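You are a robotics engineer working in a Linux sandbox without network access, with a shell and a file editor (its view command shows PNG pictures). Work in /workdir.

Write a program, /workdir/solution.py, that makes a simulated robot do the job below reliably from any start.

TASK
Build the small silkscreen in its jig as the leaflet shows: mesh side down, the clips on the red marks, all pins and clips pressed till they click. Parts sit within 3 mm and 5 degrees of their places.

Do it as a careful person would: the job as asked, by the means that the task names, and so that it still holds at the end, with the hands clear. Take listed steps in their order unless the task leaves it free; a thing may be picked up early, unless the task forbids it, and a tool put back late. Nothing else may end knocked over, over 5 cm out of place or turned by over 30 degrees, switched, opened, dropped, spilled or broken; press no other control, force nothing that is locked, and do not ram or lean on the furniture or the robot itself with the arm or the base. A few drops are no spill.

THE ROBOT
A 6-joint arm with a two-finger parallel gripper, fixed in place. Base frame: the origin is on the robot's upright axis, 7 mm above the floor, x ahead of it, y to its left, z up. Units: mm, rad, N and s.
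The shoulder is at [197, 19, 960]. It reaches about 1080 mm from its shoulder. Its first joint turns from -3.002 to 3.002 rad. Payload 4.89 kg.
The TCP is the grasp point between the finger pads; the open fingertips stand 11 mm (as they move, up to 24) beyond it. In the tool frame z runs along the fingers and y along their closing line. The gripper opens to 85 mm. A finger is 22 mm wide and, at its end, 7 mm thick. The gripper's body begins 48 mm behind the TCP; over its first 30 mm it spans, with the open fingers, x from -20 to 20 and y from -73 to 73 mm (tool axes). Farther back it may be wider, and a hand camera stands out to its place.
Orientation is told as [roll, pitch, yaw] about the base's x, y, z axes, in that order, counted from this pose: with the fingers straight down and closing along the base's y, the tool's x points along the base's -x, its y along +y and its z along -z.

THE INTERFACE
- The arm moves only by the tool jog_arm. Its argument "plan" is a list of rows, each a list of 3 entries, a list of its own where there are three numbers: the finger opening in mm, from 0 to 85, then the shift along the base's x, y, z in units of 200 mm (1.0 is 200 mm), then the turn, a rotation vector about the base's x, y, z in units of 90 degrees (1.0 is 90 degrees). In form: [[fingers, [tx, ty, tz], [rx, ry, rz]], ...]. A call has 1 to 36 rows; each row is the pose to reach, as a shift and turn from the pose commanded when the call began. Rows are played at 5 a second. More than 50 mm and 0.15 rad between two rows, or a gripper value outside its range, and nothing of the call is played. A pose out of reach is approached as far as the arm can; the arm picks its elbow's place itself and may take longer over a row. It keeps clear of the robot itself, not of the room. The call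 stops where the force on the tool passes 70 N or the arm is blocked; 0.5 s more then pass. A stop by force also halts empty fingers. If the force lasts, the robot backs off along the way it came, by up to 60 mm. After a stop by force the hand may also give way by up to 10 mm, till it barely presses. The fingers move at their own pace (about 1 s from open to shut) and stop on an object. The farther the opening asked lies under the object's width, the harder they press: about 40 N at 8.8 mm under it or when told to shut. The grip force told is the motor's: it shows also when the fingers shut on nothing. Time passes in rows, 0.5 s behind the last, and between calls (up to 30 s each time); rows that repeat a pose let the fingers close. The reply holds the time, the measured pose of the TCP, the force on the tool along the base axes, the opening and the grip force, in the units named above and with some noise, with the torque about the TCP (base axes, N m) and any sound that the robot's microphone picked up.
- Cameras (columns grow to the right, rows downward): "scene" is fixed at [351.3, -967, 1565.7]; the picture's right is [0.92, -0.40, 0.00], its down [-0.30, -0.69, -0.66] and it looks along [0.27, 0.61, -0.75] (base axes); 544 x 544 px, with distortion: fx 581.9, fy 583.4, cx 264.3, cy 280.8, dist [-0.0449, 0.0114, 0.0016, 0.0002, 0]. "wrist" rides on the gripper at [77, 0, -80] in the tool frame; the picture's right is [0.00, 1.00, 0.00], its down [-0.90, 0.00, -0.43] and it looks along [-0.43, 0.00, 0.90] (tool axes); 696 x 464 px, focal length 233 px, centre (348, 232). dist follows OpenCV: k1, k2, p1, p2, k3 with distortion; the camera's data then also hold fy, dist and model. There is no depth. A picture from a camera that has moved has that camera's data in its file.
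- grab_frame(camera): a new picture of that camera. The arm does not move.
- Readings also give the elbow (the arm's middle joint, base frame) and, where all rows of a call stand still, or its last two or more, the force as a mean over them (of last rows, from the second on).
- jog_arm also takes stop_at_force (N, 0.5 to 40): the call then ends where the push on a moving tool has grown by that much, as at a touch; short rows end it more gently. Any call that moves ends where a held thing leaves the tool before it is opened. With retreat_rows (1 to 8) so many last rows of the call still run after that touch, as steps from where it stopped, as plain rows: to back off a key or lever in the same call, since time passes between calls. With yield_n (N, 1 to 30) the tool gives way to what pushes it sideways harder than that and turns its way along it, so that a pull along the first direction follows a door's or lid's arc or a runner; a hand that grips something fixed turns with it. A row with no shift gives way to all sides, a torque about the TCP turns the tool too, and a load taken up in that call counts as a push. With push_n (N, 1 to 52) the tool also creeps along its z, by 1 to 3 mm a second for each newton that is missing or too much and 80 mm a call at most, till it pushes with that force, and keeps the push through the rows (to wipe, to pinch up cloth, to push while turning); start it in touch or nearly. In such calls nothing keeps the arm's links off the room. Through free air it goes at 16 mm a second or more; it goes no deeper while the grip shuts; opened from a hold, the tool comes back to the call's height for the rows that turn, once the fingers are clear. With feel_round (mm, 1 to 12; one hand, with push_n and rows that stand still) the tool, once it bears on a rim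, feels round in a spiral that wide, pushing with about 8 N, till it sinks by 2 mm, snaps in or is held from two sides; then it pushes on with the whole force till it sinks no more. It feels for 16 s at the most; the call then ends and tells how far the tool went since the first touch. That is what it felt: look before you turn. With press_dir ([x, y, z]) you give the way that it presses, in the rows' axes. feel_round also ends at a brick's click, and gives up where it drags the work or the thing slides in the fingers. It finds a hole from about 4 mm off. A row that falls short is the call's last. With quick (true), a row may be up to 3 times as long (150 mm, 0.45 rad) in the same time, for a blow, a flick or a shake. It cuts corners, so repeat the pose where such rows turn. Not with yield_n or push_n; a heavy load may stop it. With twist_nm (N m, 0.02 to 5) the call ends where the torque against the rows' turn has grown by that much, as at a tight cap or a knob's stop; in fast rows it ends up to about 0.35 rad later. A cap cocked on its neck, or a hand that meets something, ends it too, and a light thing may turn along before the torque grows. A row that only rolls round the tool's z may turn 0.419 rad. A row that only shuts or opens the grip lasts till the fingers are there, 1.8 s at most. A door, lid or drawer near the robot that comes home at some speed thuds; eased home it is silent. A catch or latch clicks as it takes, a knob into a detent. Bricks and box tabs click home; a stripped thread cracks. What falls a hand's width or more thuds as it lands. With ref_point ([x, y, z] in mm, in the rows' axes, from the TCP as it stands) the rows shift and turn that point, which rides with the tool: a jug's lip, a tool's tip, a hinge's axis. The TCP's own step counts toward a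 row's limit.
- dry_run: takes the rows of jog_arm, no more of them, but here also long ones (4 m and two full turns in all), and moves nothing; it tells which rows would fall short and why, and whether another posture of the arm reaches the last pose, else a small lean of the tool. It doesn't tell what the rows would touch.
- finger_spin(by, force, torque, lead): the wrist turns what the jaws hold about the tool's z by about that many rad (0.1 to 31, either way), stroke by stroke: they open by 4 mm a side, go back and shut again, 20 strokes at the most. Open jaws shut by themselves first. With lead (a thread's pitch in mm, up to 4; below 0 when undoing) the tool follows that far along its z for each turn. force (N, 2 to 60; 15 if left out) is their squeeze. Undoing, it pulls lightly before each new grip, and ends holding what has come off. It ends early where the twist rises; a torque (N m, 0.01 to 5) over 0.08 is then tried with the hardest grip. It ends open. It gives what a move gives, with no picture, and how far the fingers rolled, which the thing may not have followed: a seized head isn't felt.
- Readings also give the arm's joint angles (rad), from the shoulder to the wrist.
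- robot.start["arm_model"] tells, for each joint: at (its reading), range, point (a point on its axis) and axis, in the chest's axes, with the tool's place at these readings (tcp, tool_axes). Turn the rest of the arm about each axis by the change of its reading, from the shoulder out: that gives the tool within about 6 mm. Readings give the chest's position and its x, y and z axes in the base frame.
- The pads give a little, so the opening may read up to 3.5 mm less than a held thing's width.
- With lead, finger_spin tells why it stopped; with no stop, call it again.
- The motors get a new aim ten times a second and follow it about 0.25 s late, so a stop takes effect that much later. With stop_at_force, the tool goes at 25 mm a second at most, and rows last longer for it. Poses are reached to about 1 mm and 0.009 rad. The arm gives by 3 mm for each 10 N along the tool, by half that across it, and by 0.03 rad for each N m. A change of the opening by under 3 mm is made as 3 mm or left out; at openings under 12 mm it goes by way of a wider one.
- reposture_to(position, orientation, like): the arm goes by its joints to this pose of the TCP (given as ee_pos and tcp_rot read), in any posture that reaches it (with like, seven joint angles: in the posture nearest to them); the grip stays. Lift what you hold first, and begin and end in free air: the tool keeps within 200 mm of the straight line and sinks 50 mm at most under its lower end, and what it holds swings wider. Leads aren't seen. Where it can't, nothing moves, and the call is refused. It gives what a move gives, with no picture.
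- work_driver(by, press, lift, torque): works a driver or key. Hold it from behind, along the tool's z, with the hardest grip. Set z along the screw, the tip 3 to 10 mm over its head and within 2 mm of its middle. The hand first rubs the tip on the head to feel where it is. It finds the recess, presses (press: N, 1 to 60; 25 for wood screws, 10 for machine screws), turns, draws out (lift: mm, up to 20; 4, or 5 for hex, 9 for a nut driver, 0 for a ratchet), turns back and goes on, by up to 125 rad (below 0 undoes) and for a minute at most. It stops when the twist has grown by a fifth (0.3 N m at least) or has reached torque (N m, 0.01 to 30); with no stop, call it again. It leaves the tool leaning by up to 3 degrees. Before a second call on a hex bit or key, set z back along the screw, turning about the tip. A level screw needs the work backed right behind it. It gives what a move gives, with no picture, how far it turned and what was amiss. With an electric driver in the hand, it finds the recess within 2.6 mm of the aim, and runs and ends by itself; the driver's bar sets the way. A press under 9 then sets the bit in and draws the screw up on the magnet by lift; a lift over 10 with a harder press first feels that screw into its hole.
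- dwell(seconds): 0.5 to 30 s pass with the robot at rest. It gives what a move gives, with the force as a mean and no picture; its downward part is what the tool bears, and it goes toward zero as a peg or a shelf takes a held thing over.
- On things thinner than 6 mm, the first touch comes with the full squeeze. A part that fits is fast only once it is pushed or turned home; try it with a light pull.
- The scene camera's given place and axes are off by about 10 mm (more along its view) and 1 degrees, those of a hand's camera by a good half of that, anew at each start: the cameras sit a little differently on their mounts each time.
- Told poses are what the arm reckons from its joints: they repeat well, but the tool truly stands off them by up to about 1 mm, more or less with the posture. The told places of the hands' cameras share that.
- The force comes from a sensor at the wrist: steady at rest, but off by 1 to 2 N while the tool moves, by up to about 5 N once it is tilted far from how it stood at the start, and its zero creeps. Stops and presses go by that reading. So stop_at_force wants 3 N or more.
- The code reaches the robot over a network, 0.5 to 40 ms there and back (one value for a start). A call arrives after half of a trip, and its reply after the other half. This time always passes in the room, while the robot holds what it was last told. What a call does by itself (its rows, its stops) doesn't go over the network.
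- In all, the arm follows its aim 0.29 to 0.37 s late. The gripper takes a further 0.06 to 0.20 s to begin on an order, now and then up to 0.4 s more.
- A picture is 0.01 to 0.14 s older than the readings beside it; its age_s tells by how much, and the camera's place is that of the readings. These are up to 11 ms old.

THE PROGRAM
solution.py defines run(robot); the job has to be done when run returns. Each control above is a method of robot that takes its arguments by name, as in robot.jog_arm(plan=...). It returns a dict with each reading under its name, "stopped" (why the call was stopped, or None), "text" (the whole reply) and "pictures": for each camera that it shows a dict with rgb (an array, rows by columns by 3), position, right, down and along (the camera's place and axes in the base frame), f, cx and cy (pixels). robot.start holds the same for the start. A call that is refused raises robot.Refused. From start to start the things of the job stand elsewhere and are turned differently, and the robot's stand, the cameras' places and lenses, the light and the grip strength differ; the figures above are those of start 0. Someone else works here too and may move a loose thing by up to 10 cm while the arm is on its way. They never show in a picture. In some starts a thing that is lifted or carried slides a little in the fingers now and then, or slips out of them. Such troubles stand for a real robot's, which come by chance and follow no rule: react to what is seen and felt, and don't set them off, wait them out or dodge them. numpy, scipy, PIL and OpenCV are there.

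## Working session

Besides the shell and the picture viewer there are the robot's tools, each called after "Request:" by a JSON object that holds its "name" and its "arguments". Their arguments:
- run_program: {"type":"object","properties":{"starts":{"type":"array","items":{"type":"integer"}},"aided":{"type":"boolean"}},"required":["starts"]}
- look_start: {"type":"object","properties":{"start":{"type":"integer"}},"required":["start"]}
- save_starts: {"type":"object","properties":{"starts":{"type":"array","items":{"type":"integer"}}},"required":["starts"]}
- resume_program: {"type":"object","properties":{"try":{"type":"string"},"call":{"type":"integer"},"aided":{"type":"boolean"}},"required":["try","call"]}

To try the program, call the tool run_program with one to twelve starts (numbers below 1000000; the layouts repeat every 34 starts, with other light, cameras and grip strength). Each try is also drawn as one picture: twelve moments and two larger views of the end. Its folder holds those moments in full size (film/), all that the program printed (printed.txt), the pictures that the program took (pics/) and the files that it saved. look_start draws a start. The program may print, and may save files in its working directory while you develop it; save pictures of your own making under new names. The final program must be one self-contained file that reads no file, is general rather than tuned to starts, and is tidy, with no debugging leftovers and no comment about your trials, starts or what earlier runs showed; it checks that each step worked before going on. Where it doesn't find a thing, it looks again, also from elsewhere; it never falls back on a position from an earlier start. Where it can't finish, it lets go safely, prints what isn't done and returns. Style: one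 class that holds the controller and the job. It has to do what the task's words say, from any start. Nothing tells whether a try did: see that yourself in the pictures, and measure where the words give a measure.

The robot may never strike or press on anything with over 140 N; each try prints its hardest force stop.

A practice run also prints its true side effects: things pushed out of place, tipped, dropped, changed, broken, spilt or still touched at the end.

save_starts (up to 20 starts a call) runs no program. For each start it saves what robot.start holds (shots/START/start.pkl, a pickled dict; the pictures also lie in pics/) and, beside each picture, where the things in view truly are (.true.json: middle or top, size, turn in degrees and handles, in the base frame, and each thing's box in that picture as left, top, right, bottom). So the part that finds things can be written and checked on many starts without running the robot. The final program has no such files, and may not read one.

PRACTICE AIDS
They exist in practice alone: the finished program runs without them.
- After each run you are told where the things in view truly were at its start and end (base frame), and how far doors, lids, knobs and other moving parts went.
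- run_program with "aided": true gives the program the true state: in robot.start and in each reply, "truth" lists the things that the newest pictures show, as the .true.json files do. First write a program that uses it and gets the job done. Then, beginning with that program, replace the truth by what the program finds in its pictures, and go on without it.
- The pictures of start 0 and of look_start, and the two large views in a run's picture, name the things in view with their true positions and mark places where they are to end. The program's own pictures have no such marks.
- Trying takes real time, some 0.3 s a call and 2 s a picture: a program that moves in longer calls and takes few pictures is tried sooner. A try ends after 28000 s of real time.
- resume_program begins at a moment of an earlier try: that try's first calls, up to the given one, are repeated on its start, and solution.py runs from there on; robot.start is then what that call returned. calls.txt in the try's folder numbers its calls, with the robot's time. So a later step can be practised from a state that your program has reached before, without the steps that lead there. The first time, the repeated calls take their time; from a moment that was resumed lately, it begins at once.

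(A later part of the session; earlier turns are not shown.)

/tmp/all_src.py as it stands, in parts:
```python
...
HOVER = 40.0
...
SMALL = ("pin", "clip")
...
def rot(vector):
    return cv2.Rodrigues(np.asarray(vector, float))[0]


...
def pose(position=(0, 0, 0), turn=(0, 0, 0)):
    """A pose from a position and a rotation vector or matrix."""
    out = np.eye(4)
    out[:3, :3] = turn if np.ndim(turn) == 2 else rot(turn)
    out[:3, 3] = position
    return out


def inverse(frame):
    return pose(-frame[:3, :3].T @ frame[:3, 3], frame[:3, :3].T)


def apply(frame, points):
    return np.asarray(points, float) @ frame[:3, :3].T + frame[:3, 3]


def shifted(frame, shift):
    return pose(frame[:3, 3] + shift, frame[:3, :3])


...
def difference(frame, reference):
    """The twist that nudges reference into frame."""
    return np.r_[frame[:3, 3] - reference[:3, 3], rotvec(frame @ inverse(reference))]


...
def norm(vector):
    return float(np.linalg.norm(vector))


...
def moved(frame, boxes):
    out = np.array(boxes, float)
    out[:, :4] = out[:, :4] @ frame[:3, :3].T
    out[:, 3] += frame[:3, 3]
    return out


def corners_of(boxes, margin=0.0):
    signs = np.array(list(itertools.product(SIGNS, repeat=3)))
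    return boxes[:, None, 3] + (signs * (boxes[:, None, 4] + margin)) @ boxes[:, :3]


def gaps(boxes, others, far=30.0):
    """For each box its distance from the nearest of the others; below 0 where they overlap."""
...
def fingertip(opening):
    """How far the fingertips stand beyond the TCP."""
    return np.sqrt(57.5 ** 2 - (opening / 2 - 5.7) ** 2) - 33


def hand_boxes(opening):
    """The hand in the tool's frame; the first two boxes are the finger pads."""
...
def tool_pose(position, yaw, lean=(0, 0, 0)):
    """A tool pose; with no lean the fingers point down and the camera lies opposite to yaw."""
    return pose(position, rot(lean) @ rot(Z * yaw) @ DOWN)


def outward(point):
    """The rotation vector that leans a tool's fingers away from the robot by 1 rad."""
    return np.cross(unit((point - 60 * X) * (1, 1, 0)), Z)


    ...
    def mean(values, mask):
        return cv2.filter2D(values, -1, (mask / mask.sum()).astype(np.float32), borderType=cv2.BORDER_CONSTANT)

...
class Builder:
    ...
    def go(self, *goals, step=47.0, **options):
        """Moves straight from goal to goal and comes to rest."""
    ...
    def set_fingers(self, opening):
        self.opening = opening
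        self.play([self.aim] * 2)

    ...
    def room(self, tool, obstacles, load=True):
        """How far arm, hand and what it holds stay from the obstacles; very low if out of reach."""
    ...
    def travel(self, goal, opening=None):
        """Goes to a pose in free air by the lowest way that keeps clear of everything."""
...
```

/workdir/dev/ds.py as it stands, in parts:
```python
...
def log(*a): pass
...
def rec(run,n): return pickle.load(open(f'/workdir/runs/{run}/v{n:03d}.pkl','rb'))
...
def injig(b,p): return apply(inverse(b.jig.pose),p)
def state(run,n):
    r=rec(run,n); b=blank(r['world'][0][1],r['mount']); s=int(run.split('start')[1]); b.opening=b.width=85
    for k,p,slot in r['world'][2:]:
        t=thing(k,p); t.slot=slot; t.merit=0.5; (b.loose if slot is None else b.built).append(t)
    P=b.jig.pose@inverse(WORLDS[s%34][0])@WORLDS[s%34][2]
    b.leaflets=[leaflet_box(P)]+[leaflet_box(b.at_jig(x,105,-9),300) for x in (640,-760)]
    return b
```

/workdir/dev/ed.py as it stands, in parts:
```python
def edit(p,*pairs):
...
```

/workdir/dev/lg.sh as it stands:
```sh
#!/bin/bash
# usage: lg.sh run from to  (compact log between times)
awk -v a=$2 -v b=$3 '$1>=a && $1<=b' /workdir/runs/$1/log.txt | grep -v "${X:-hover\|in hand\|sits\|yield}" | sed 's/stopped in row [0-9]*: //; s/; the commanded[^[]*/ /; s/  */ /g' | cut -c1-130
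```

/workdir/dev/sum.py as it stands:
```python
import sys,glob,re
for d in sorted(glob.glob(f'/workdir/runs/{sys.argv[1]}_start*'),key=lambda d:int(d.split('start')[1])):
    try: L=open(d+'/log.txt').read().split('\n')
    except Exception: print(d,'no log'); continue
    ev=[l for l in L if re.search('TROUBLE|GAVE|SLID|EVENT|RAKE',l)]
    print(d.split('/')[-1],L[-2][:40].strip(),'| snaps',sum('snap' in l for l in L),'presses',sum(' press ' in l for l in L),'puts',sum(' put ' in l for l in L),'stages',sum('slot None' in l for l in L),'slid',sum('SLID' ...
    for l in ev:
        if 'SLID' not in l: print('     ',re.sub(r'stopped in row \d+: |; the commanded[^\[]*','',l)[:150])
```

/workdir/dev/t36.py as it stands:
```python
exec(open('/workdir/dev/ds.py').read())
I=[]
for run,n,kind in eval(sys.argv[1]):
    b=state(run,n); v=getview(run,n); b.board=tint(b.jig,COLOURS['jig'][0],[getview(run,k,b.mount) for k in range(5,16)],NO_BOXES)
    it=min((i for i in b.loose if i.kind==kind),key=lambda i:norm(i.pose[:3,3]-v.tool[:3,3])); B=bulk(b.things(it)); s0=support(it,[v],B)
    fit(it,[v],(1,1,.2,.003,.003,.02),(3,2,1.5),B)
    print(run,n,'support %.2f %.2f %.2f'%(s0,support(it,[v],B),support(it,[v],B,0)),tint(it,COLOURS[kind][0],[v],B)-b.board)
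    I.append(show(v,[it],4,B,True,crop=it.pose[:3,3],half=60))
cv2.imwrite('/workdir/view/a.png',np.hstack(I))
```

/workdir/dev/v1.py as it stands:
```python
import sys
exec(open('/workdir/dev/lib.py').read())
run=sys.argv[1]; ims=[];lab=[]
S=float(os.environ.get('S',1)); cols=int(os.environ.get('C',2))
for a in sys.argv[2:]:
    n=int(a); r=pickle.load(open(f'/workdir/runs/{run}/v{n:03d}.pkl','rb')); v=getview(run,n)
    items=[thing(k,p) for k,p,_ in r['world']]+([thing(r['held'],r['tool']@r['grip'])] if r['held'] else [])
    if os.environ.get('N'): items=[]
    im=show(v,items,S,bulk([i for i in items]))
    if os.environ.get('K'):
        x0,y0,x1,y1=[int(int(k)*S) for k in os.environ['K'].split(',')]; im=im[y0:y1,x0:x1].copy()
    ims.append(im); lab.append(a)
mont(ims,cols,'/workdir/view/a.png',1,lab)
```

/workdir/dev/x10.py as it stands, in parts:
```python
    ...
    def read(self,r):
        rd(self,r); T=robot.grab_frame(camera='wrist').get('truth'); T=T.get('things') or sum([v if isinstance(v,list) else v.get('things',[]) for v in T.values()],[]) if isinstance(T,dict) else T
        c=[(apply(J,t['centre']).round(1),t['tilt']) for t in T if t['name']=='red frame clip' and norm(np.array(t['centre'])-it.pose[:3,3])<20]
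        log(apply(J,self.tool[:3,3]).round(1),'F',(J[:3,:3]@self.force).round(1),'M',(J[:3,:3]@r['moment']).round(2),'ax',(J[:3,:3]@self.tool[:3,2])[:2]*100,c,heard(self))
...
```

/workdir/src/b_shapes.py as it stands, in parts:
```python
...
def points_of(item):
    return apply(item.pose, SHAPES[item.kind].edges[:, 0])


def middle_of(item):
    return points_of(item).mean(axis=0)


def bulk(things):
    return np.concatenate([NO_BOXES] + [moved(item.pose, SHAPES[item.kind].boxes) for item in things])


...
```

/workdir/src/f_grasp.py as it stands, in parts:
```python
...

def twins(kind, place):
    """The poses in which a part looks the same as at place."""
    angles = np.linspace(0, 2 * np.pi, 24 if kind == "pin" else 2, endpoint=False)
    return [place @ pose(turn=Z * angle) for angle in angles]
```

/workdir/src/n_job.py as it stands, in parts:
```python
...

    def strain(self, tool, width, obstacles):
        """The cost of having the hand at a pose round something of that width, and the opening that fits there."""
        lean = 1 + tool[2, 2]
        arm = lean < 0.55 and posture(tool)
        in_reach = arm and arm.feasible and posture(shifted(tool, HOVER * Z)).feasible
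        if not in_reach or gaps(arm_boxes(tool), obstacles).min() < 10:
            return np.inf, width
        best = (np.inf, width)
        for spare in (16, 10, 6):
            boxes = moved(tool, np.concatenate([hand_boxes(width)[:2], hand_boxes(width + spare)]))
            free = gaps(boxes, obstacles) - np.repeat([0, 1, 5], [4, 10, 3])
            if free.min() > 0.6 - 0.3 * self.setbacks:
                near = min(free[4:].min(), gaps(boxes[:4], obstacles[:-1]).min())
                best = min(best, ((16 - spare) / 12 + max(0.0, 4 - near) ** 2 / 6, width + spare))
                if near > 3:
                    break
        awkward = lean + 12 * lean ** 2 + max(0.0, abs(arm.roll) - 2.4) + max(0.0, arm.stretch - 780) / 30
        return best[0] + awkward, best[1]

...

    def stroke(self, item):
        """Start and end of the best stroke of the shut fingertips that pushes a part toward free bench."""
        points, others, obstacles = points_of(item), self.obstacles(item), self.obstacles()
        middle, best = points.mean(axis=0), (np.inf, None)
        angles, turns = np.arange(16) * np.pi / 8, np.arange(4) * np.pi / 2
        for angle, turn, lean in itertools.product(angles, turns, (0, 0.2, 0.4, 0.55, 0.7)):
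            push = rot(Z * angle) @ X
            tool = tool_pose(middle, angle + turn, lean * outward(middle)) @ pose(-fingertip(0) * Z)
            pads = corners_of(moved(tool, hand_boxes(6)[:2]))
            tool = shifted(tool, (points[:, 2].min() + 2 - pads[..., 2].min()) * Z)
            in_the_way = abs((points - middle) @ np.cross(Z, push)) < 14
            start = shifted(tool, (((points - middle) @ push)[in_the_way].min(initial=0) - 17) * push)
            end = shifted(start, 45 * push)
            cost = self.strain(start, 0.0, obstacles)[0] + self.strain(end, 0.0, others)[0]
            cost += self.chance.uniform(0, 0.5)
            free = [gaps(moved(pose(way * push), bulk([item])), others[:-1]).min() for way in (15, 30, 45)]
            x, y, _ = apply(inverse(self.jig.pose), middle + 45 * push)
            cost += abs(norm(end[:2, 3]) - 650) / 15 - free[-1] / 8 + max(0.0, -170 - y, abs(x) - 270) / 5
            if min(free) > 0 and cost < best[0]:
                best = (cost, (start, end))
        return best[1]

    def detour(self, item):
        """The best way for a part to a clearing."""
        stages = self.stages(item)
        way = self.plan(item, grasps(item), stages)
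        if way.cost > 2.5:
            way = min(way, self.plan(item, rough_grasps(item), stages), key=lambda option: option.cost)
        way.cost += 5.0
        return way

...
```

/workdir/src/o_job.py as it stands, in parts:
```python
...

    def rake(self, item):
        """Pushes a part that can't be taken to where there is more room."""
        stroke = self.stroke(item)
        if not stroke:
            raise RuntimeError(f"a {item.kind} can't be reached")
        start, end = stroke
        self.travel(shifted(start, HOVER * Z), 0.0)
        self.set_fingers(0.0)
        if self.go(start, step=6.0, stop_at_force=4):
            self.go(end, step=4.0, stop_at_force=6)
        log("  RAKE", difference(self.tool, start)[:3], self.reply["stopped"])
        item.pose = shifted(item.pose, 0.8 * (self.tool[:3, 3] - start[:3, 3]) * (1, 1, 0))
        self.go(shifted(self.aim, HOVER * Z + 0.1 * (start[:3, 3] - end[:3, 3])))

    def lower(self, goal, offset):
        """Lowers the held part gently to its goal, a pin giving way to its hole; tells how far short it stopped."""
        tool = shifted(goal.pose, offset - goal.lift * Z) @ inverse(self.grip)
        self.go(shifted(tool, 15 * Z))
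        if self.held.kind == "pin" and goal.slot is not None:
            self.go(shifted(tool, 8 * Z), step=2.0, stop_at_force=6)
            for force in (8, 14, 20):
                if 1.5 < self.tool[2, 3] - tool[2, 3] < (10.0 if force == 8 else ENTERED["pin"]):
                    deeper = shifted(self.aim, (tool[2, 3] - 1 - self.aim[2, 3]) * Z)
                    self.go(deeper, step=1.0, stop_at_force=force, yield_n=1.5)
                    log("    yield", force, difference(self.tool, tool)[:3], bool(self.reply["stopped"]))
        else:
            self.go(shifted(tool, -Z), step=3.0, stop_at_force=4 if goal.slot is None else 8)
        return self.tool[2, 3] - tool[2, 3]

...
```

Request:
{"name": "run_program", "arguments": {"starts": [136,137,138,139,140,141,142,144,147,148,150,151], "aided": true}}

```text
start 136: the program ran to its end; ended at 1039 s after 553 calls; force stops 0; side effects: none; picture: runs/032_start136/film.png
truly, at the start (base frame, mm): long frame bar middle [687.0, -241.0, 743.0], turned -1.0 degrees; short frame bar middle [470.0, -180.0, 743.0], turned -83.0 degrees; long frame bar middle [541.0, -200.0, 743.0], turned 96.0 degrees; short frame bar middle [724.0, -95.0, 743.0], turned -162.0 degrees; yellow mesh panel middle [739.0, -644.0, 743.0], turned -86.0 degrees; corner pin middle [493.0, -485.0, 740.0], turned 90.0 degrees; corner pin middle [490.0, -292.0, 741.0], turned 164.0 degrees; corner pin middle [634.0, -189.0, 740.0], turned -22.0 degrees; corner pin middle [558.0, -518.0, 740.0], turned 99.0 degrees; red frame clip middle [509.0, -599.0, 741.0], turned -42.0 degrees; red frame clip middle [578.0, -451.0, 741.0], turned -140.0 degrees; red frame clip middle [541.0, -676.0, 741.0], turned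 50.0 degrees; red frame clip middle [621.0, -587.0, 741.0], turned -82.0 degrees; brass thumb nut middle [537.0, 126.0, 741.0], turned -85.0 degrees; green pilot lens middle [606.0, 163.0, 759.0], turned -85.0 degrees; framed glass middle [752.0, 66.0, 739.0], turned 5.0 degrees
truly, at the end (base frame, mm): long frame bar middle [763.0, -389.0, 752.0], turned -85.0 degrees; short frame bar middle [702.0, -489.0, 752.0], turned 5.0 degrees; long frame bar middle [626.0, -401.0, 752.0], turned -85.0 degrees; short frame bar middle [687.0, -301.0, 752.0], turned 5.0 degrees; yellow mesh panel middle [694.0, -395.0, 752.0], turned -85.0 degrees; corner pin middle [755.0, -296.0, 759.0], turned 75.0 degrees; corner pin middle [618.0, -307.0, 759.0], turned 143.0 degrees; corner pin middle [633.0, -494.0, 759.0], turned -131.0 degrees; corner pin middle [771.0, -483.0, 759.0], turned -174.0 degrees; red frame clip middle [762.0, -429.0, 758.0], turned -85.0 degrees; red frame clip middle [625.0, -360.0, 758.0], turned 95.0 degrees; red frame clip middle [756.0, -350.0, 758.0], turned -85.0 degrees; red frame clip middle [631.0, -440.0, 758.0], turned -85.0 degrees; silkscreen leaflet middle [927.0, -388.0, 866.0], turned -84.0 degrees; worn rubber middle [736.0, -784.0, 738.0], turned 5.0 degrees
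The silkscreen is built.

start 137: the program ran to its end; ended at 704 s after 424 calls; force stops 0; side effects: none; picture: runs/032_start137/film.png
truly, at the start (base frame, mm): long frame bar middle [343.0, 587.0, 749.0], turned 81.0 degrees; short frame bar middle [283.0, 359.0, 749.0], turned 179.0 degrees; long frame bar middle [514.0, 694.0, 749.0], turned -176.0 degrees; short frame bar middle [234.0, 479.0, 749.0], turned 88.0 degrees; yellow mesh panel middle [721.0, 597.0, 749.0], turned 87.0 degrees; corner pin middle [701.0, 428.0, 746.0], turned -120.0 degrees; corner pin middle [748.0, 421.0, 747.0], turned -123.0 degrees; corner pin middle [323.0, 441.0, 746.0], turned 69.0 degrees; corner pin middle [603.0, 382.0, 747.0], turned -147.0 degrees; red frame clip middle [825.0, 434.0, 747.0], turned -22.0 degrees; red frame clip middle [827.0, 649.0, 747.0], turned 22.0 degrees; red frame clip middle [646.0, 440.0, 747.0], turned 136.0 degrees; red frame clip middle [409.0, 368.0, 747.0], turned -164.0 degrees; brass thumb nut middle [-17.0, 446.0, 747.0], turned 2.0 degrees; green pilot lens middle [-51.0, 516.0, 765.0], turned 2.0 degrees; framed glass middle [51.0, 659.0, 745.0], turned 92.0 degrees
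truly, at the end (base frame, mm): long frame bar middle [513.0, 514.0, 758.0], turned 3.0 degrees; short frame bar middle [416.0, 579.0, 758.0], turned 93.0 degrees; long frame bar middle [507.0, 652.0, 758.0], turned -178.0 degrees; short frame bar middle [604.0, 587.0, 758.0], turned 92.0 degrees; yellow mesh panel middle [511.0, 584.0, 758.0], turned 2.0 degrees; corner pin middle [419.0, 510.0, 765.0], turned -117.0 degrees; corner pin middle [413.0, 648.0, 765.0], turned 129.0 degrees; corner pin middle [601.0, 656.0, 765.0], turned -42.0 degrees; corner pin middle [607.0, 519.0, 765.0], turned -33.0 degrees; red frame clip middle [548.0, 651.0, 764.0], turned 2.0 degrees; red frame clip middle [474.0, 517.0, 764.0], turned 3.0 degrees; red frame clip middle [554.0, 520.0, 764.0], turned -178.0 degrees; red frame clip middle [468.0, 648.0, 764.0], turned -177.0 degrees; silkscreen leaflet middle [571.0, 839.0, 872.0], turned 5.0 degrees
The silkscreen is built.

start 138: the program ran to its end; ended at 883 s after 524 calls; force stops 0; side effects: none; picture: runs/032_start138/film.png
truly, at the start (base frame, mm): long frame bar middle [599.0, -405.0, 740.0], turned -8.0 degrees; short frame bar middle [452.0, -283.0, 740.0], turned 73.0 degrees; long frame bar middle [613.0, -332.0, 740.0], turned 2.0 degrees; short frame bar middle [391.0, -317.0, 740.0], turned -95.0 degrees; yellow mesh panel middle [588.0, -799.0, 740.0], turned -9.0 degrees; corner pin middle [422.0, -656.0, 738.0], turned -2.0 degrees; corner pin middle [477.0, -603.0, 737.0], turned 20.0 degrees; corner pin middle [609.0, -438.0, 737.0], turned 89.0 degrees; corner pin middle [438.0, -700.0, 737.0], turned -167.0 degrees; red frame clip middle [462.0, -753.0, 738.0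], turned -43.0 degrees; red frame clip middle [481.0, -465.0, 738.0], turned 125.0 degrees; red frame clip middle [362.0, -700.0, 738.0], turned -9.0 degrees; red frame clip middle [386.0, -836.0, 738.0], turned -164.0 degrees
truly, at the end (base frame, mm): long frame bar middle [661.0, -581.0, 749.0], turned -95.0 degrees; short frame bar middle [584.0, -668.0, 749.0], turned -5.0 degrees; long frame bar middle [524.0, -568.0, 749.0], turned -95.0 degrees; short frame bar middle [602.0, -481.0, 749.0], turned -5.0 degrees; yellow mesh panel middle [592.0, -574.0, 749.0], turned 85.0 degrees; corner pin middle [652.0, -675.0, 756.0], turned 112.0 degrees; corner pin middle [515.0, -661.0, 756.0], turned -143.0 degrees; corner pin middle [670.0, -487.0, 756.0], turned -59.0 degrees; corner pin middle [533.0, -474.0, 756.0], turned 133.0 degrees; red frame clip middle [661.0, -540.0, 755.0], turned 84.0 degrees; red frame clip middle [653.0, -620.0, 755.0], turned -96.0 degrees; red frame clip middle [530.0, -528.0, 755.0], turned 85.0 degrees; red frame clip middle [523.0, -608.0, 755.0], turned -96.0 degrees; silkscreen leaflet middle [850.0, -674.0, 863.0], turned -86.0 degrees; worn rubber middle [566.0, -964.0, 735.0], turned -5.0 degrees
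The silkscreen is built.

start 139: the program ran to its end; ended at 636 s after 379 calls; force stops 0; side effects: none; picture: runs/032_start139/film.png
truly, at the start (base frame, mm): long frame bar middle [673.0, -376.0, 757.0], turned 10.0 degrees; short frame bar middle [389.0, -322.0, 757.0], turned -103.0 degrees; long frame bar middle [714.0, -289.0, 757.0], turned -164.0 degrees; short frame bar middle [460.0, -357.0, 757.0], turned -95.0 degrees; yellow mesh panel middle [654.0, -779.0, 757.0], turned -92.0 degrees; corner pin middle [385.0, -445.0, 754.0], turned 49.0 degrees; corner pin middle [479.0, -803.0, 755.0], turned 133.0 degrees; corner pin middle [388.0, -676.0, 754.0], turned -177.0 degrees; corner pin middle [527.0, -299.0, 754.0], turned 77.0 degrees; red frame clip middle [397.0, -566.0, 755.0], turned 12.0 degrees; red frame clip middle [431.0, -828.0, 755.0], turned -21.0 degrees; red frame clip middle [508.0, -699.0, 755.0], turned 45.0 degrees; red frame clip middle [556.0, -790.0, 755.0], turned -2.0 degrees; brass thumb nut middle [482.0, -29.0, 754.0], turned -88.0 degrees
truly, at the end (base frame, mm): long frame bar middle [541.0, -559.0, 766.0], turned -88.0 degrees; short frame bar middle [608.0, -463.0, 766.0], turned -178.0 degrees; long frame bar middle [679.0, -555.0, 766.0], turned 92.0 degrees; short frame bar middle [613.0, -651.0, 766.0], turned -178.0 degrees; yellow mesh panel middle [610.0, -557.0, 766.0], turned -88.0 degrees; corner pin middle [677.0, -461.0, 772.0], turned 48.0 degrees; corner pin middle [682.0, -649.0, 772.0], turned -154.0 degrees; corner pin middle [539.0, -465.0, 772.0], turned 135.0 degrees; corner pin middle [544.0, -653.0, 772.0], turned -133.0 degrees; red frame clip middle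 [677.0, -595.0, 772.0], turned 92.0 degrees; red frame clip middle [543.0, -519.0, 772.0], turned 91.0 degrees; red frame clip middle [546.0, -599.0, 772.0], turned 92.0 degrees; red frame clip middle [674.0, -515.0, 772.0], turned -88.0 degrees; silkscreen leaflet middle [850.0, -657.0, 880.0], turned -92.0 degrees; framed glass middle [694.0, -100.0, 753.0], turned 2.0 degrees
The silkscreen is built.

start 140: the program ran to its end; ended at 745 s after 440 calls; force stops 0; side effects: none; picture: runs/032_start140/film.png
truly, at the start (base frame, mm): long frame bar middle [617.0, -370.0, 741.0], turned 7.0 degrees; short frame bar middle [413.0, -337.0, 741.0], turned -82.0 degrees; long frame bar middle [628.0, -310.0, 741.0], turned 5.0 degrees; short frame bar middle [463.0, -300.0, 741.0], turned -76.0 degrees; yellow mesh panel middle [690.0, -747.0, 742.0], turned 3.0 degrees; corner pin middle [489.0, -648.0, 738.0], turned -156.0 degrees; corner pin middle [637.0, -221.0, 739.0], turned 101.0 degrees; corner pin middle [544.0, -595.0, 743.0], turned 157.0 degrees; corner pin middle [390.0, -491.0, 738.0], turned -146.0 degrees; red frame clip middle [440.0, -676.0, 739.0], turned 79.0 degrees; red frame clip middle [549.0, -750.0, 739.0], turned 143.0 degrees; red frame clip middle [500.0, -695.0, 739.0], turned 145.0 degrees; red frame clip middle [562.0, -858.0, 739.0], turned -86.0 degrees; framed glass middle [692.0, -55.0, 737.0], turned 5.0 degrees; green pilot lens middle [545.0, 41.0, 757.0], turned -85.0 degrees; brass thumb nut middle [476.0, 3.0, 739.0], turned -85.0 degrees
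truly, at the end (base frame, mm): long frame bar middle [707.0, -510.0, 751.0], turned -85.0 degrees; short frame bar middle [629.0, -423.0, 750.0], turned 5.0 degrees; long frame bar middle [569.0, -522.0, 751.0], turned 95.0 degrees; short frame bar middle [646.0, -610.0, 750.0], turned 5.0 degrees; yellow mesh panel middle [637.0, -515.0, 751.0], turned -85.0 degrees; corner pin middle [715.0, -604.0, 757.0], turned 96.0 degrees; corner pin middle [560.0, -429.0, 757.0], turned 151.0 degrees; corner pin middle [578.0, -616.0, 757.0], turned -134.0 degrees; corner pin middle [698.0, -417.0, 757.0], turned 54.0 degrees; red frame clip middle [699.0, -470.0, 756.0], turned 95.0 degrees; red frame clip middle [568.0, -482.0, 756.0], turned 95.0 degrees; red frame clip middle [706.0, -549.0, 756.0], turned 96.0 degrees; red frame clip middle [576.0, -561.0, 756.0], turned -85.0 degrees; silkscreen leaflet middle [894.0, -442.0, 864.0], turned -91.0 degrees
The silkscreen is built.

start 141: the program ran to its end; ended at 703 s after 423 calls; force stops 0; side effects: none; picture: runs/032_start141/film.png
truly, at the start (base frame, mm): long frame bar middle [227.0, 584.0, 749.0], turned -81.0 degrees; short frame bar middle [150.0, 408.0, 749.0], turned -14.0 degrees; long frame bar middle [95.0, 578.0, 749.0], turned -84.0 degrees; short frame bar middle [152.0, 597.0, 749.0], turned -87.0 degrees; yellow mesh panel middle [593.0, 648.0, 749.0], turned 99.0 degrees; corner pin middle [298.0, 493.0, 746.0], turned 14.0 degrees; corner pin middle [648.0, 511.0, 746.0], turned -33.0 degrees; corner pin middle [514.0, 420.0, 746.0], turned -1.0 degrees; corner pin middle [452.0, 408.0, 746.0], turned 148.0 degrees; red frame clip middle [545.0, 492.0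, 747.0], turned 176.0 degrees; red frame clip middle [280.0, 401.0, 747.0], turned -156.0 degrees; red frame clip middle [711.0, 609.0, 747.0], turned -118.0 degrees; red frame clip middle [609.0, 426.0, 747.0], turned -89.0 degrees; framed glass middle [-65.0, 656.0, 745.0], turned 97.0 degrees
truly, at the end (base frame, mm): long frame bar middle [407.0, 549.0, 758.0], turned -173.0 degrees; short frame bar middle [492.0, 629.0, 758.0], turned -83.0 degrees; long frame bar middle [390.0, 686.0, 758.0], turned -173.0 degrees; short frame bar middle [305.0, 606.0, 758.0], turned -83.0 degrees; yellow mesh panel middle [398.0, 617.0, 758.0], turned -173.0 degrees; corner pin middle [483.0, 697.0, 764.0], turned 179.0 degrees; corner pin middle [501.0, 560.0, 764.0], turned -38.0 degrees; corner pin middle [314.0, 537.0, 764.0], turned -127.0 degrees; corner pin middle [297.0, 674.0, 764.0], turned 139.0 degrees; red frame clip middle [350.0, 677.0, 764.0], turned -172.0 degrees; red frame clip middle [366.0, 547.0, 764.0], turned -173.0 degrees; red frame clip middle [446.0, 557.0, 764.0], turned -173.0 degrees; red frame clip middle [429.0, 687.0, 764.0], turned -172.0 degrees; silkscreen leaflet middle [480.0, 862.0, 872.0], turned 13.0 degrees; worn rubber middle [785.0, 675.0, 743.0], turned 97.0 degrees
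The silkscreen is built.

start 142: the program ran to its end; ended at 667 s after 391 calls; force stops 0; side effects: none; picture: runs/032_start142/film.png
truly, at the start (base frame, mm): long frame bar middle [189.0, 569.0, 752.0], turned -92.0 degrees; short frame bar middle [365.0, 348.0, 752.0], turned -169.0 degrees; long frame bar middle [248.0, 576.0, 752.0], turned 91.0 degrees; short frame bar middle [248.0, 409.0, 752.0], turned -3.0 degrees; yellow mesh panel middle [700.0, 611.0, 753.0], turned 75.0 degrees; corner pin middle [598.0, 649.0, 749.0], turned 29.0 degrees; corner pin middle [632.0, 424.0, 750.0], turned 157.0 degrees; corner pin middle [307.0, 695.0, 749.0], turned 112.0 degrees; corner pin middle [296.0, 464.0, 749.0], turned -36.0 degrees; red frame clip middle [777.0, 461.0, 750.0], turned -155.0 degrees; red frame clip middle [316.0, 591.0, 750.0], turned 154.0 degrees; red frame clip middle [700.0, 393.0, 750.0], turned 141.0 degrees; red frame clip middle [571.0, 358.0, 750.0], turned 133.0 degrees
truly, at the end (base frame, mm): long frame bar middle [464.0, 642.0, 762.0], turned -179.0 degrees; short frame bar middle [371.0, 572.0, 761.0], turned -89.0 degrees; long frame bar middle [466.0, 504.0, 762.0], turned 1.0 degrees; short frame bar middle [559.0, 575.0, 761.0], turned -89.0 degrees; yellow mesh panel middle [464.0, 573.0, 762.0], turned 1.0 degrees; corner pin middle [370.0, 641.0, 768.0], turned 72.0 degrees; corner pin middle [560.0, 506.0, 768.0], turned -54.0 degrees; corner pin middle [372.0, 502.0, 768.0], turned -143.0 degrees; corner pin middle [558.0, 644.0, 768.0], turned 178.0 degrees; red frame clip middle [503.0, 639.0, 767.0], turned -179.0 degrees; red frame clip middle [423.0, 638.0, 767.0],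 turned -179.0 degrees; red frame clip middle [505.0, 508.0, 767.0], turned -179.0 degrees; red frame clip middle [425.0, 507.0, 767.0], turned -179.0 degrees; silkscreen leaflet middle [423.0, 860.0, 875.0], turned 6.0 degrees
The silkscreen is built.

start 144: the program ran to its end; ended at 811 s after 478 calls; force stops 0; side effects: none; picture: runs/032_start144/film.png
truly, at the start (base frame, mm): long frame bar middle [714.0, -173.0, 742.0], turned 16.0 degrees; short frame bar middle [453.0, -278.0, 742.0], turned 85.0 degrees; long frame bar middle [697.0, -241.0, 742.0], turned 4.0 degrees; short frame bar middle [547.0, -256.0, 742.0], turned -73.0 degrees; yellow mesh panel middle [687.0, -674.0, 742.0], turned 4.0 degrees; corner pin middle [529.0, -689.0, 739.0], turned -72.0 degrees; corner pin middle [488.0, -535.0, 740.0], turned 152.0 degrees; corner pin middle [582.0, -550.0, 743.0], turned 162.0 degrees; corner pin middle [554.0, -498.0, 739.0], turned 37.0 degrees; red frame clip middle [509.0, -743.0, 740.0], turned 15.0 degrees; red frame clip middle [612.0, -778.0, 740.0], turned -103.0 degrees; red frame clip middle [490.0, -631.0, 740.0], turned -105.0 degrees; red frame clip middle [632.0, -333.0, 740.0], turned 145.0 degrees
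truly, at the end (base frame, mm): long frame bar middle [612.0, -479.0, 751.0], turned -87.0 degrees; short frame bar middle [676.0, -381.0, 751.0], turned 3.0 degrees; long frame bar middle [750.0, -471.0, 751.0], turned -87.0 degrees; short frame bar middle [686.0, -569.0, 751.0], turned 3.0 degrees; yellow mesh panel middle [681.0, -475.0, 751.0], turned -87.0 degrees; corner pin middle [607.0, -385.0, 758.0], turned -176.0 degrees; corner pin middle [755.0, -565.0, 758.0], turned -156.0 degrees; corner pin middle [617.0, -573.0, 758.0], turned 113.0 degrees; corner pin middle [745.0, -377.0, 758.0], turned 67.0 degrees; red frame clip middle [744.0, -431.0, 757.0], turned 93.0 degrees; red frame clip middle [617.0, -518.0, 757.0], turned -87.0 degrees; red frame clip middle [613.0, -438.0, 757.0], turned -87.0 degrees; red frame clip middle [748.0, -511.0, 757.0], turned -87.0 degrees; silkscreen leaflet middle [971.0, -443.0, 865.0], turned -77.0 degrees
The silkscreen is built.

start 147: the program ran to its end; ended at 725 s after 396 calls; force stops 0; side effects: none; picture: runs/032_start147/film.png
truly, at the start (base frame, mm): long frame bar middle [560.0, -506.0, 745.0], turned -6.0 degrees; short frame bar middle [312.0, -354.0, 745.0], turned 112.0 degrees; long frame bar middle [606.0, -429.0, 745.0], turned 169.0 degrees; short frame bar middle [418.0, -430.0, 745.0], turned -96.0 degrees; yellow mesh panel middle [515.0, -926.0, 745.0], turned 97.0 degrees; corner pin middle [610.0, -371.0, 742.0], turned -90.0 degrees; corner pin middle [316.0, -818.0, 743.0], turned -132.0 degrees; corner pin middle [326.0, -759.0, 742.0], turned 137.0 degrees; corner pin middle [459.0, -391.0, 742.0], turned 1.0 degrees; red frame clip middle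 [308.0, -692.0, 742.0], turned 129.0 degrees; red frame clip middle [311.0, -947.0, 742.0], turned 90.0 degrees; red frame clip middle [414.0, -625.0, 742.0], turned -152.0 degrees; red frame clip middle [412.0, -764.0, 742.0], turned -176.0 degrees
truly, at the end (base frame, mm): long frame bar middle [604.0, -678.0, 754.0], turned -96.0 degrees; short frame bar middle [525.0, -763.0, 754.0], turned -6.0 degrees; long frame bar middle [466.0, -662.0, 754.0], turned 84.0 degrees; short frame bar middle [545.0, -576.0, 754.0], turned -6.0 degrees; yellow mesh panel middle [515.0, -926.0, 745.0], turned 97.0 degrees; corner pin middle [614.0, -584.0, 760.0], turned 34.0 degrees; corner pin middle [590.0, -616.0, 752.0], turned 173.0 degrees; corner pin middle [456.0, -756.0, 760.0], turned 174.0 degrees; corner pin middle [477.0, -569.0, 760.0], turned 131.0 degrees; red frame clip middle [308.0, -692.0, 742.0], turned 129.0 degrees; red frame clip middle [311.0, -947.0, 742.0], turned 90.0 degrees; red frame clip middle [414.0, -625.0, 742.0], turned -152.0 degrees; red frame clip middle [412.0, -764.0, 742.0], turned -176.0 degrees; silkscreen leaflet middle [778.0, -696.0, 868.0], turned -96.0 degrees; framed glass middle [679.0, -228.0, 741.0], turned -6.0 degrees
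Not done: pin, panel, clip, clip, clip, clip still to be fitted (a pin can't be reached).

start 148: the program ran to its end; ended at 740 s after 397 calls; force stops 0; side effects: none; picture: runs/032_start148/film.png
truly, at the start (base frame, mm): long frame bar middle [439.0, 547.0, 742.0], turned 97.0 degrees; short frame bar middle [287.0, 335.0, 742.0], turned 168.0 degrees; long frame bar middle [330.0, 533.0, 742.0], turned -57.0 degrees; short frame bar middle [377.0, 404.0, 742.0], turned 0.0 degrees; yellow mesh panel middle [827.0, 605.0, 742.0], turned 30.0 degrees; corner pin middle [680.0, 432.0, 739.0], turned 123.0 degrees; corner pin middle [494.0, 429.0, 740.0], turned 67.0 degrees; corner pin middle [594.0, 334.0, 739.0], turned 59.0 degrees; corner pin middle [503.0, 331.0, 739.0], turned -47.0 degrees; red frame clip middle [789.0, 422.0, 740.0], turned 46.0 degrees; red frame clip middle [860.0, 337.0, 740.0], turned -11.0 degrees; red frame clip middle [773.0, 355.0, 740.0], turned -119.0 degrees; red frame clip middle [868.0, 462.0, 740.0], turned 46.0 degrees; green pilot lens middle [35.0, 511.0, 758.0], turned 0.0 degrees; red fuse carrier middle [-5.0, 511.0, 753.0], turned 0.0 degrees; brass thumb nut middle [65.0, 439.0, 740.0], turned 0.0 degrees
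truly, at the end (base frame, mm): long frame bar middle [599.0, 618.0, 751.0], turned -1.0 degrees; short frame bar middle [504.0, 550.0, 751.0], turned 89.0 degrees; long frame bar middle [598.0, 480.0, 751.0], turned 180.0 degrees; short frame bar middle [692.0, 548.0, 751.0], turned 90.0 degrees; yellow mesh panel middle [599.0, 548.0, 751.0], turned 0.0 degrees; corner pin middle [692.0, 479.0, 758.0], turned -48.0 degrees; corner pin middle [693.0, 617.0, 758.0], turned -67.0 degrees; corner pin middle [504.0, 481.0, 758.0], turned -136.0 degrees; corner pin middle [505.0, 619.0, 758.0], turned 133.0 degrees; red frame clip middle [639.0, 613.0, 757.0], turned 0.0 degrees; red frame clip middle [638.0, 482.0, 757.0], turned -1.0 degrees; red frame clip middle [558.0, 483.0, 757.0], turned 180.0 degrees; red frame clip middle [559.0, 614.0, 757.0], turned 0.0 degrees; silkscreen leaflet middle [605.0, 829.0, 865.0], turned 3.0 degrees
The silkscreen is built.

start 150: the program ran to its end; ended at 1174 s after 654 calls; force stops 0; side effects: none; picture: runs/032_start150/film.png
truly, at the start (base frame, mm): long frame bar middle [567.0, -502.0, 755.0], turned -2.0 degrees; short frame bar middle [373.0, -409.0, 755.0], turned -105.0 degrees; long frame bar middle [582.0, -425.0, 755.0], turned -16.0 degrees; short frame bar middle [437.0, -410.0, 755.0], turned -94.0 degrees; yellow mesh panel middle [571.0, -889.0, 755.0], turned -9.0 degrees; corner pin middle [373.0, -542.0, 752.0], turned -92.0 degrees; corner pin middle [351.0, -705.0, 752.0], turned 127.0 degrees; corner pin middle [374.0, -846.0, 752.0], turned 79.0 degrees; corner pin middle [393.0, -940.0, 752.0], turned -102.0 degrees; red frame clip middle [346.0, -780.0, 753.0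], turned 28.0 degrees; red frame clip middle [430.0, -832.0, 753.0], turned -126.0 degrees; red frame clip middle [446.0, -699.0, 753.0], turned 19.0 degrees; red frame clip middle [446.0, -627.0, 753.0], turned -71.0 degrees
truly, at the end (base frame, mm): long frame bar middle [496.0, -639.0, 764.0], turned -94.0 degrees; short frame bar middle [559.0, -737.0, 764.0], turned 176.0 degrees; long frame bar middle [634.0, -647.0, 764.0], turned -94.0 degrees; short frame bar middle [571.0, -549.0, 764.0], turned -4.0 degrees; yellow mesh panel middle [565.0, -642.0, 764.0], turned -94.0 degrees; corner pin middle [628.0, -741.0, 771.0], turned 98.0 degrees; corner pin middle [502.0, -545.0, 771.0], turned -146.0 degrees; corner pin middle [640.0, -554.0, 771.0], turned 65.0 degrees; corner pin middle [490.0, -733.0, 771.0], turned -139.0 degrees; red frame clip middle [628.0, -687.0, 770.0], turned 86.0 degrees; red frame clip middle [633.0, -607.0, 770.0], turned 86.0 degrees; red frame clip middle [497.0, -678.0, 770.0], turned 86.0 degrees; red frame clip middle [502.0, -598.0, 770.0], turned 86.0 degrees; silkscreen leaflet middle [836.0, -661.0, 878.0], turned -81.0 degrees
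The silkscreen is built.

start 151: the program ran to its end; ended at 929 s after 534 calls; force stops 0; side effects: none; picture: runs/032_start151/film.png
truly, at the start (base frame, mm): long frame bar middle [624.0, -213.0, 756.0], turned 1.0 degrees; short frame bar middle [429.0, -267.0, 756.0], turned -82.0 degrees; long frame bar middle [650.0, -257.0, 756.0], turned 0.0 degrees; short frame bar middle [492.0, -278.0, 756.0], turned -90.0 degrees; yellow mesh panel middle [583.0, -715.0, 756.0], turned -3.0 degrees; corner pin middle [650.0, -308.0, 752.0], turned 87.0 degrees; corner pin middle [607.0, -361.0, 756.0], turned 107.0 degrees; corner pin middle [760.0, -507.0, 754.0], turned 160.0 degrees; corner pin middle [489.0, -445.0, 752.0], turned -103.0 degrees; red frame clip middle [397.0, -474.0, 753.0], turned -119.0 degrees; red frame clip middle [418.0, -709.0, 753.0], turned -59.0 degrees; red frame clip middle [446.0, -619.0, 753.0], turned 143.0 degrees; red frame clip middle [502.0, -500.0, 753.0], turned 91.0 degrees
truly, at the end (base frame, mm): long frame bar middle [693.0, -486.0, 765.0], turned -88.0 degrees; short frame bar middle [621.0, -394.0, 765.0], turned -178.0 degrees; long frame bar middle [555.0, -490.0, 765.0], turned -88.0 degrees; short frame bar middle [627.0, -582.0, 765.0], turned -178.0 degrees; yellow mesh panel middle [624.0, -488.0, 765.0], turned -89.0 degrees; corner pin middle [558.0, -584.0, 771.0], turned -118.0 degrees; corner pin middle [696.0, -580.0, 771.0], turned 133.0 degrees; corner pin middle [691.0, -392.0, 771.0], turned -59.0 degrees; corner pin middle [552.0, -396.0, 771.0], turned 155.0 degrees; red frame clip middle [560.0, -530.0, 770.0], turned -88.0 degrees; red frame clip middle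 [558.0, -450.0, 770.0], turned -88.0 degrees; red frame clip middle [691.0, -527.0, 770.0], turned 92.0 degrees; red frame clip middle [689.0, -447.0, 770.0], turned -89.0 degrees; silkscreen leaflet middle [870.0, -520.0, 878.0], turned -85.0 degrees; worn rubber middle [645.0, -879.0, 750.0], turned 2.0 degrees
The silkscreen is built.
```

```bash
cd /workdir && python dev/sum.py 032 | cut -c1-130 | grep -v "can't be reached"; dev/lg.sh 032_start147 370 600 | cut -c1-170 | head -24
```

```text
032_start136 1039 DONE | snaps 8 presses 9 puts 18 stages 3 slid 1
       120 TROUBLE a long bar slipped out the held thing left the tool[-206.54 -136.72   45.72]
       227 TROUBLE stopped on the way the held thing left the tool[24.48  9.34 76.12]
032_start137 704 DONE | snaps 8 presses 8 puts 16 stages 0 slid 0
        78 TROUBLE a long bar was moved None [-166.86   11.56   59.72]
032_start138 883 DONE | snaps 8 presses 8 puts 15 stages 4 slid 0
       294 TROUBLE stopped on the way the held thing left the tool[-112.25  -89.43   69.12]
       505 TROUBLE stopped on the way the held thing left the tool[-234.94  -45.41   72.82]
032_start139 636 DONE | snaps 8 presses 8 puts 13 stages 0 slid 0
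032_start140 745 DONE | snaps 8 presses 8 puts 14 stages 1 slid 0
       116 TROUBLE a long bar was moved None [-205.84    7.93   59.52]
032_start141 703 DONE | snaps 8 presses 8 puts 13 stages 0 slid 0
       153 TROUBLE a short bar was moved None [-247.36   10.7    58.92]
032_start142 667 DONE | snaps 8 presses 8 puts 14 stages 1 slid 0
032_start144 811 DONE | snaps 8 presses 8 puts 16 stages 4 slid 0
       280 TROUBLE a pin was moved None [  68.   -117.4    59.72]
032_start147 726 GAVE UP | snaps 3 presses 3 puts 7 stages 0 slid 1
       344 TROUBLE stopped on the way the held thing left the tool[-111.18   78.31   91.52]
       726 GAVE UP
032_start148 740 DONE | snaps 8 presses 8 puts 14 stages 1 slid 0
032_start150 1174 DONE | snaps 8 presses 8 puts 18 stages 6 slid 2
       245 TROUBLE stopped on the way the held thing left the tool[-249.68  -57.7    45.22]
       660 TROUBLE stopped on the way the held thing left the tool[-219.76  -66.18   71.02]
       814 TROUBLE stopped on the way the held thing left the tool[-181.88  -36.87   75.32]
032_start151 929 DONE | snaps 8 presses 8 puts 17 stages 4 slid 1
       398 TROUBLE stopped on the way the held thing left the tool[-242.91   -0.57   75.12]
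       646 TROUBLE a panel slipped out the held thing left the tool[171.34 -42.54  53.42]
 409 hole 0 [66, 67] merit 0.16 [ 0.61 0.01 17.79 0.17 0.03]
 417 hole 2 [68, 69] merit 0.04 [ 1.91 0.55 10.71 0.13 -0.23]
 417 found pa 0.91 cl 0.75 cl 0.67 cl 0.63 cl 0.60 pi 0.52 pi 0.75 missing [] 51 65
 426 inspect pin [70, 71] merit 0.52 tilt 85.1 [-63.35 48.99 6.48] T [ 0.1 -0.4 2. ] tilt 92/85
 436 inspect pin [72, 73] merit 0.56 tilt 76.9 [-308.4 39.28 -1.58] T [ 0.2 -0.1 0.6] tilt 76/77
 436 way cost 2.6 slot 2 lean 48/28 cam high 32 32
 446 shut short -0.2 15.7 40.9
 462 put (0, 0) short 0.9 [-0.8 0.3 2.8]
 476 press 23 N touch 6.9 end [-0.7 0.34 -0.4 ] [-1.87 2.7 ] lean 0.0 snap
 486 inspect pin [76, 77] merit 0.47 tilt 86.5 [-63.08 48.62 7.04] T [ 0.6 -0.2 1.4] tilt 92/86
 486 TROUBLE a pin can't be reached None [-65.17 32.16 66.62]
 556 hole 0 [93, 94] merit 0.05 [ 3.1 -1.05 0.83 -0.15 -0.03]
 556 found pa 0.90 cl 0.72 cl 0.71 cl 0.55 cl 0.52 pi 0.58 missing [] 78 92
 566 inspect pin [95, 96] merit 0.53 tilt 95.1 [-62.19 49.64 8.3 ] T [-0.8 0.8 -0.4] tilt 92/95
 566 TROUBLE a pin can't be reached None [-61.53 65.86 68.52]
```

```bash
cd /workdir && python dev/t36.py "[('032_start147',76,'pin'),('032_start147',77,'pin')]"; cp view/a.png view/b.png; C=2 S=1.0 python dev/v1.py 032_start147 76 77; grep -h "inspect pin" runs/032_start147/log.txt | tail -9 | cut -c1-140; grep -h TROUBLE runs/032_start147/log.txt | cut -c1-80
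```

```text
032_start147 76 support 0.23 0.37 0.37 [-0.949 -0.121 -0.363]
032_start147 77 support 0.23 0.40 0.40 [-2.072  0.143 -0.102]
 223 inspect pin [40, 41] merit 0.69 tilt 79.2 [ 112.84 -195.69   -0.77] T [ 0.4 -0.8 -0.4] tilt 76/79
 265 inspect pin [44, 45] merit 0.54 tilt 79.6 [-269.1  -109.45   -0.69] T [ 0.1 -0.8 -0.5] tilt 76/80
 318 inspect pin [48, 49] merit 0.42 tilt 90.1 [ 169.53 -204.86   -0.72] T [ 0.3 -0.2 -0.1] tilt 92/90
 426 inspect pin [70, 71] merit 0.52 tilt 85.1 [-63.35  48.99   6.48] T [ 0.1 -0.4  2. ] tilt 92/85
 436 inspect pin [72, 73] merit 0.56 tilt 76.9 [-308.4    39.28   -1.58] T [ 0.2 -0.1  0.6] tilt 76/77
 486 inspect pin [76, 77] merit 0.47 tilt 86.5 [-63.08  48.62   7.04] T [ 0.6 -0.2  1.4] tilt 92/86
 566 inspect pin [95, 96] merit 0.53 tilt 95.1 [-62.19  49.64   8.3 ] T [-0.8  0.8 -0.4] tilt 92/95
 642 inspect pin [114, 115] merit 0.51 tilt 87.1 [-62.98  48.91   7.43] T [ 0.2 -0.1  1. ] tilt 92/87
 718 inspect pin [133, 134] merit 0.51 tilt 86.4 [-63.18  48.83   6.94] T [ 0.4 -0.3  1.5] tilt 92/86
 344 TROUBLE stopped on the way stopped in row 18: the held thing left the tool;
 486 TROUBLE a pin can't be reached None [-65.17  32.16  66.62]
 566 TROUBLE a pin can't be reached None [-61.53  65.86  68.52]
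 642 TROUBLE a pin can't be reached None [-60.78  66.44  67.62]
 718 TROUBLE a pin can't be reached None [-61.33  65.88  68.52]
```

View /workdir/view/a.png

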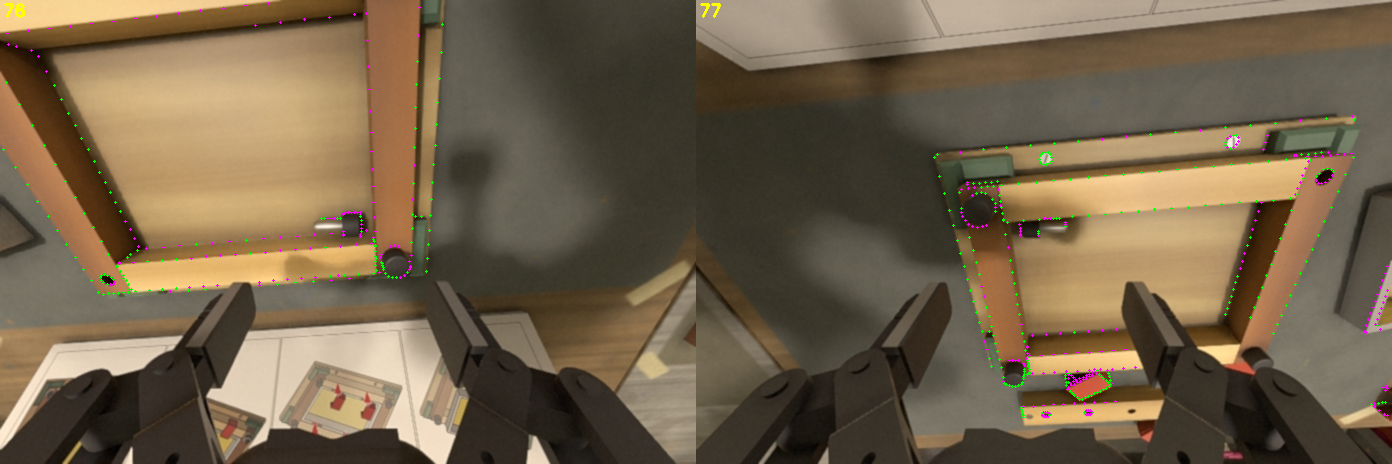

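```bash
cd /workdir && python - <<'EOF'
exec(open('/workdir/dev/ed.py').read())
edit('f_grasp.py',
('''def twins(kind''','''def strokes(item):
    """Strokes of the shut fingertips that push a part from behind, or drag it by its top."""
    points, found = points_of(item), []
    middle, top = points.mean(axis=0), points[points[:, 2] > points[:, 2].max() - 1].mean(axis=0)
    angles, turns = np.arange(16) * np.pi / 8, np.arange(8) * np.pi / 4
    for angle, turn, lean in itertools.product(angles, turns, (0, 0.2, 0.4, 0.55, 0.7)):
        push = rot(Z * angle) @ X
        tool = tool_pose(middle, angle + turn, lean * outward(middle)) @ pose(-fingertip(0) * Z)
        if turn in turns[::2]:
            rise = points[:, 2].min() + 2 - corners_of(moved(tool, hand_boxes(6)[:2]))[..., 2].min()
            in_the_way = abs((points - middle) @ np.cross(Z, push)) < 14
            start = shifted(tool, rise * Z + (((points - middle) @ push)[in_the_way].min(initial=0) - 17) * push)
            found.append(SimpleNamespace(start=start, push=push, length=45.0, drags=False))
        if item.kind in SMALL and lean < 0.3:
            found += [SimpleNamespace(start=shifted(tool, top - middle + lead * push), push=push, length=24.0, drags=True)
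                      for lead in (0, 4, 7.5) if lead * abs(np.sin(turn)) < 5.5]
    return found


def twins(kind'''))
edit('n_job.py',
(('    def stroke(self','    def detour'),'''    def best_stroke(self, item):
        """The stroke that best brings a part toward free room, if there is one."""
        others, obstacles, middle, best = self.obstacles(item), self.obstacles(), middle_of(item), (np.inf, None)
        for stroke in strokes(item):
            end = shifted(stroke.start, stroke.length * stroke.push)
            cost = self.strain(stroke.start, 0.0, others if stroke.drags else obstacles, (0,))[0]
            cost += self.strain(end, 0.0, others, (0,))[0] + 3 * stroke.drags + self.chance.uniform(0, 0.5)
            free = [gaps(moved(pose(way * stroke.push), bulk([item])), others[:-1]).min() for way in (15, 30, 45)]
            x, y, _ = apply(inverse(self.jig.pose), middle + 45 * stroke.push)
            cost += abs(norm(end[:2, 3]) - 650) / 15 - free[-1] / 8 + max(0.0, -170 - y, abs(x) - 270) / 5
            if min(free) > 0 and cost < best[0]:
                best = (cost, stroke)
        return best[1]

'''),
('def strain(self, tool, width, obstacles):','def strain(self, tool, width, obstacles, spares=(16, 10, 6)):'),
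('for spare in (16, 10, 6):','for spare in spares:'))
edit('o_job.py',
(('    def rake(self','    def lower'),'''    def rake(self, item):
        """Pushes or drags a part that can't be taken to where there is more room."""
        stroke = self.best_stroke(item)
        if not stroke:
            raise RuntimeError(f"a {item.kind} can't be reached")
        self.travel(shifted(stroke.start, HOVER * Z), 0.0)
        self.set_fingers(0.0)
        touched = not self.go(shifted(stroke.start, -4 * stroke.drags * Z), step=3.0, stop_at_force=4)
        log("  touch", touched, difference(self.tool, stroke.start)[:3], self.force)
        if touched == stroke.drags:
            self.go(shifted(self.aim, -1.2 * stroke.drags * Z))
            self.go(shifted(self.aim, stroke.length * stroke.push), step=3.0, stop_at_force=10 if stroke.drags else 6)
        log("  RAKE", stroke.drags, difference(self.tool, stroke.start)[:3], self.force, self.reply["stopped"])
        item.pose = shifted(item.pose, 0.8 * (self.tool[:3, 3] - stroke.start[:3, 3]) * (1, 1, 0))
        self.go(shifted(self.aim, HOVER * Z - 4 * stroke.push))

'''))
EOF
cat > dev/t43.py <<'EOF'
exec(open('/workdir/dev/ds.py').read())
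run,n='032_start147',78
b=state(run,n); b.aim=rec(run,n)['tool']; it=[i for i in b.loose if i.kind=='pin'][0]
t=time.time(); s=b.best_stroke(it); print(time.time()-t, s and (s.drags,injig(b,apply(s.start,fingertip(0)*Z)),s.push@b.jig.pose[:3,:3]), gaps(bulk([it]),b.obstacles(it)[:-1]))
EOF
python dev/t43.py; grep -n "" runs/032_start147/calls.txt | awk '$0 ~ / 47[0-9]\./ || $0 ~ / 48[0-9]\./' | head; head -3 runs/032_start147/calls.txt; tail -12 dev/x10.py
```

```text
1.914987564086914 None [-0.78   3.539]
262:262 471.0 s jog_arm
263:263 472.5 s jog_arm
264:264 474.1 s jog_arm
265:265 475.8 s jog_arm
266:266 477.2 s jog_arm
267:267 480.3 s jog_arm
268:268 480.3 s grab_frame
269:269 485.2 s jog_arm
270:270 486.5 s jog_arm
271:271 486.5 s grab_frame
1 6.9 s jog_arm
2 6.9 s grab_frame
3 11.8 s jog_arm
    def read(self,r):
        rd(self,r); T=robot.grab_frame(camera='wrist').get('truth'); T=T.get('things') or sum([v if isinstance(v,list) else v.get('things',[]) for v in T.values()],[]) if isinstance(T,dict) else T
        c=[(apply(J,t['centre']).round(1),t['tilt']) for t in T if t['name']=='red frame clip' and norm(np.array(t['centre'])-it.pose[:3,3])<20]
        log(apply(J,self.tool[:3,3]).round(1),'F',(J[:3,:3]@self.force).round(1),'M',(J[:3,:3]@r['moment']).round(2),'ax',(J[:3,:3]@self.tool[:3,2])[:2]*100,c,heard(self))
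    Builder.read=read; log(apply(J,it.pose[:3,3]))
    tool=b.fingertips_on(apply(it.pose,(0,0,CLIP_HEIGHT))-3*b.jig.pose[:3,1])
    b.travel(shifted(tool, 22 * Z), 0.0); b.set_fingers(0.0)
    b.go(shifted(tool, -4 * Z), step=4.0, stop_at_force=4)
    for dz,dy in ((2,2.0),(4,1.0),(4,0.6),(4,0.4),(4,0.3),(6,0.3),(6,0.3)):
        b.go(shifted(b.aim,-dz*Z-dy*b.jig.pose[:3,1]),step=2.0)
        if b.clicks: break
    b.go(shifted(tool, 22 * Z), step=15.0)
```

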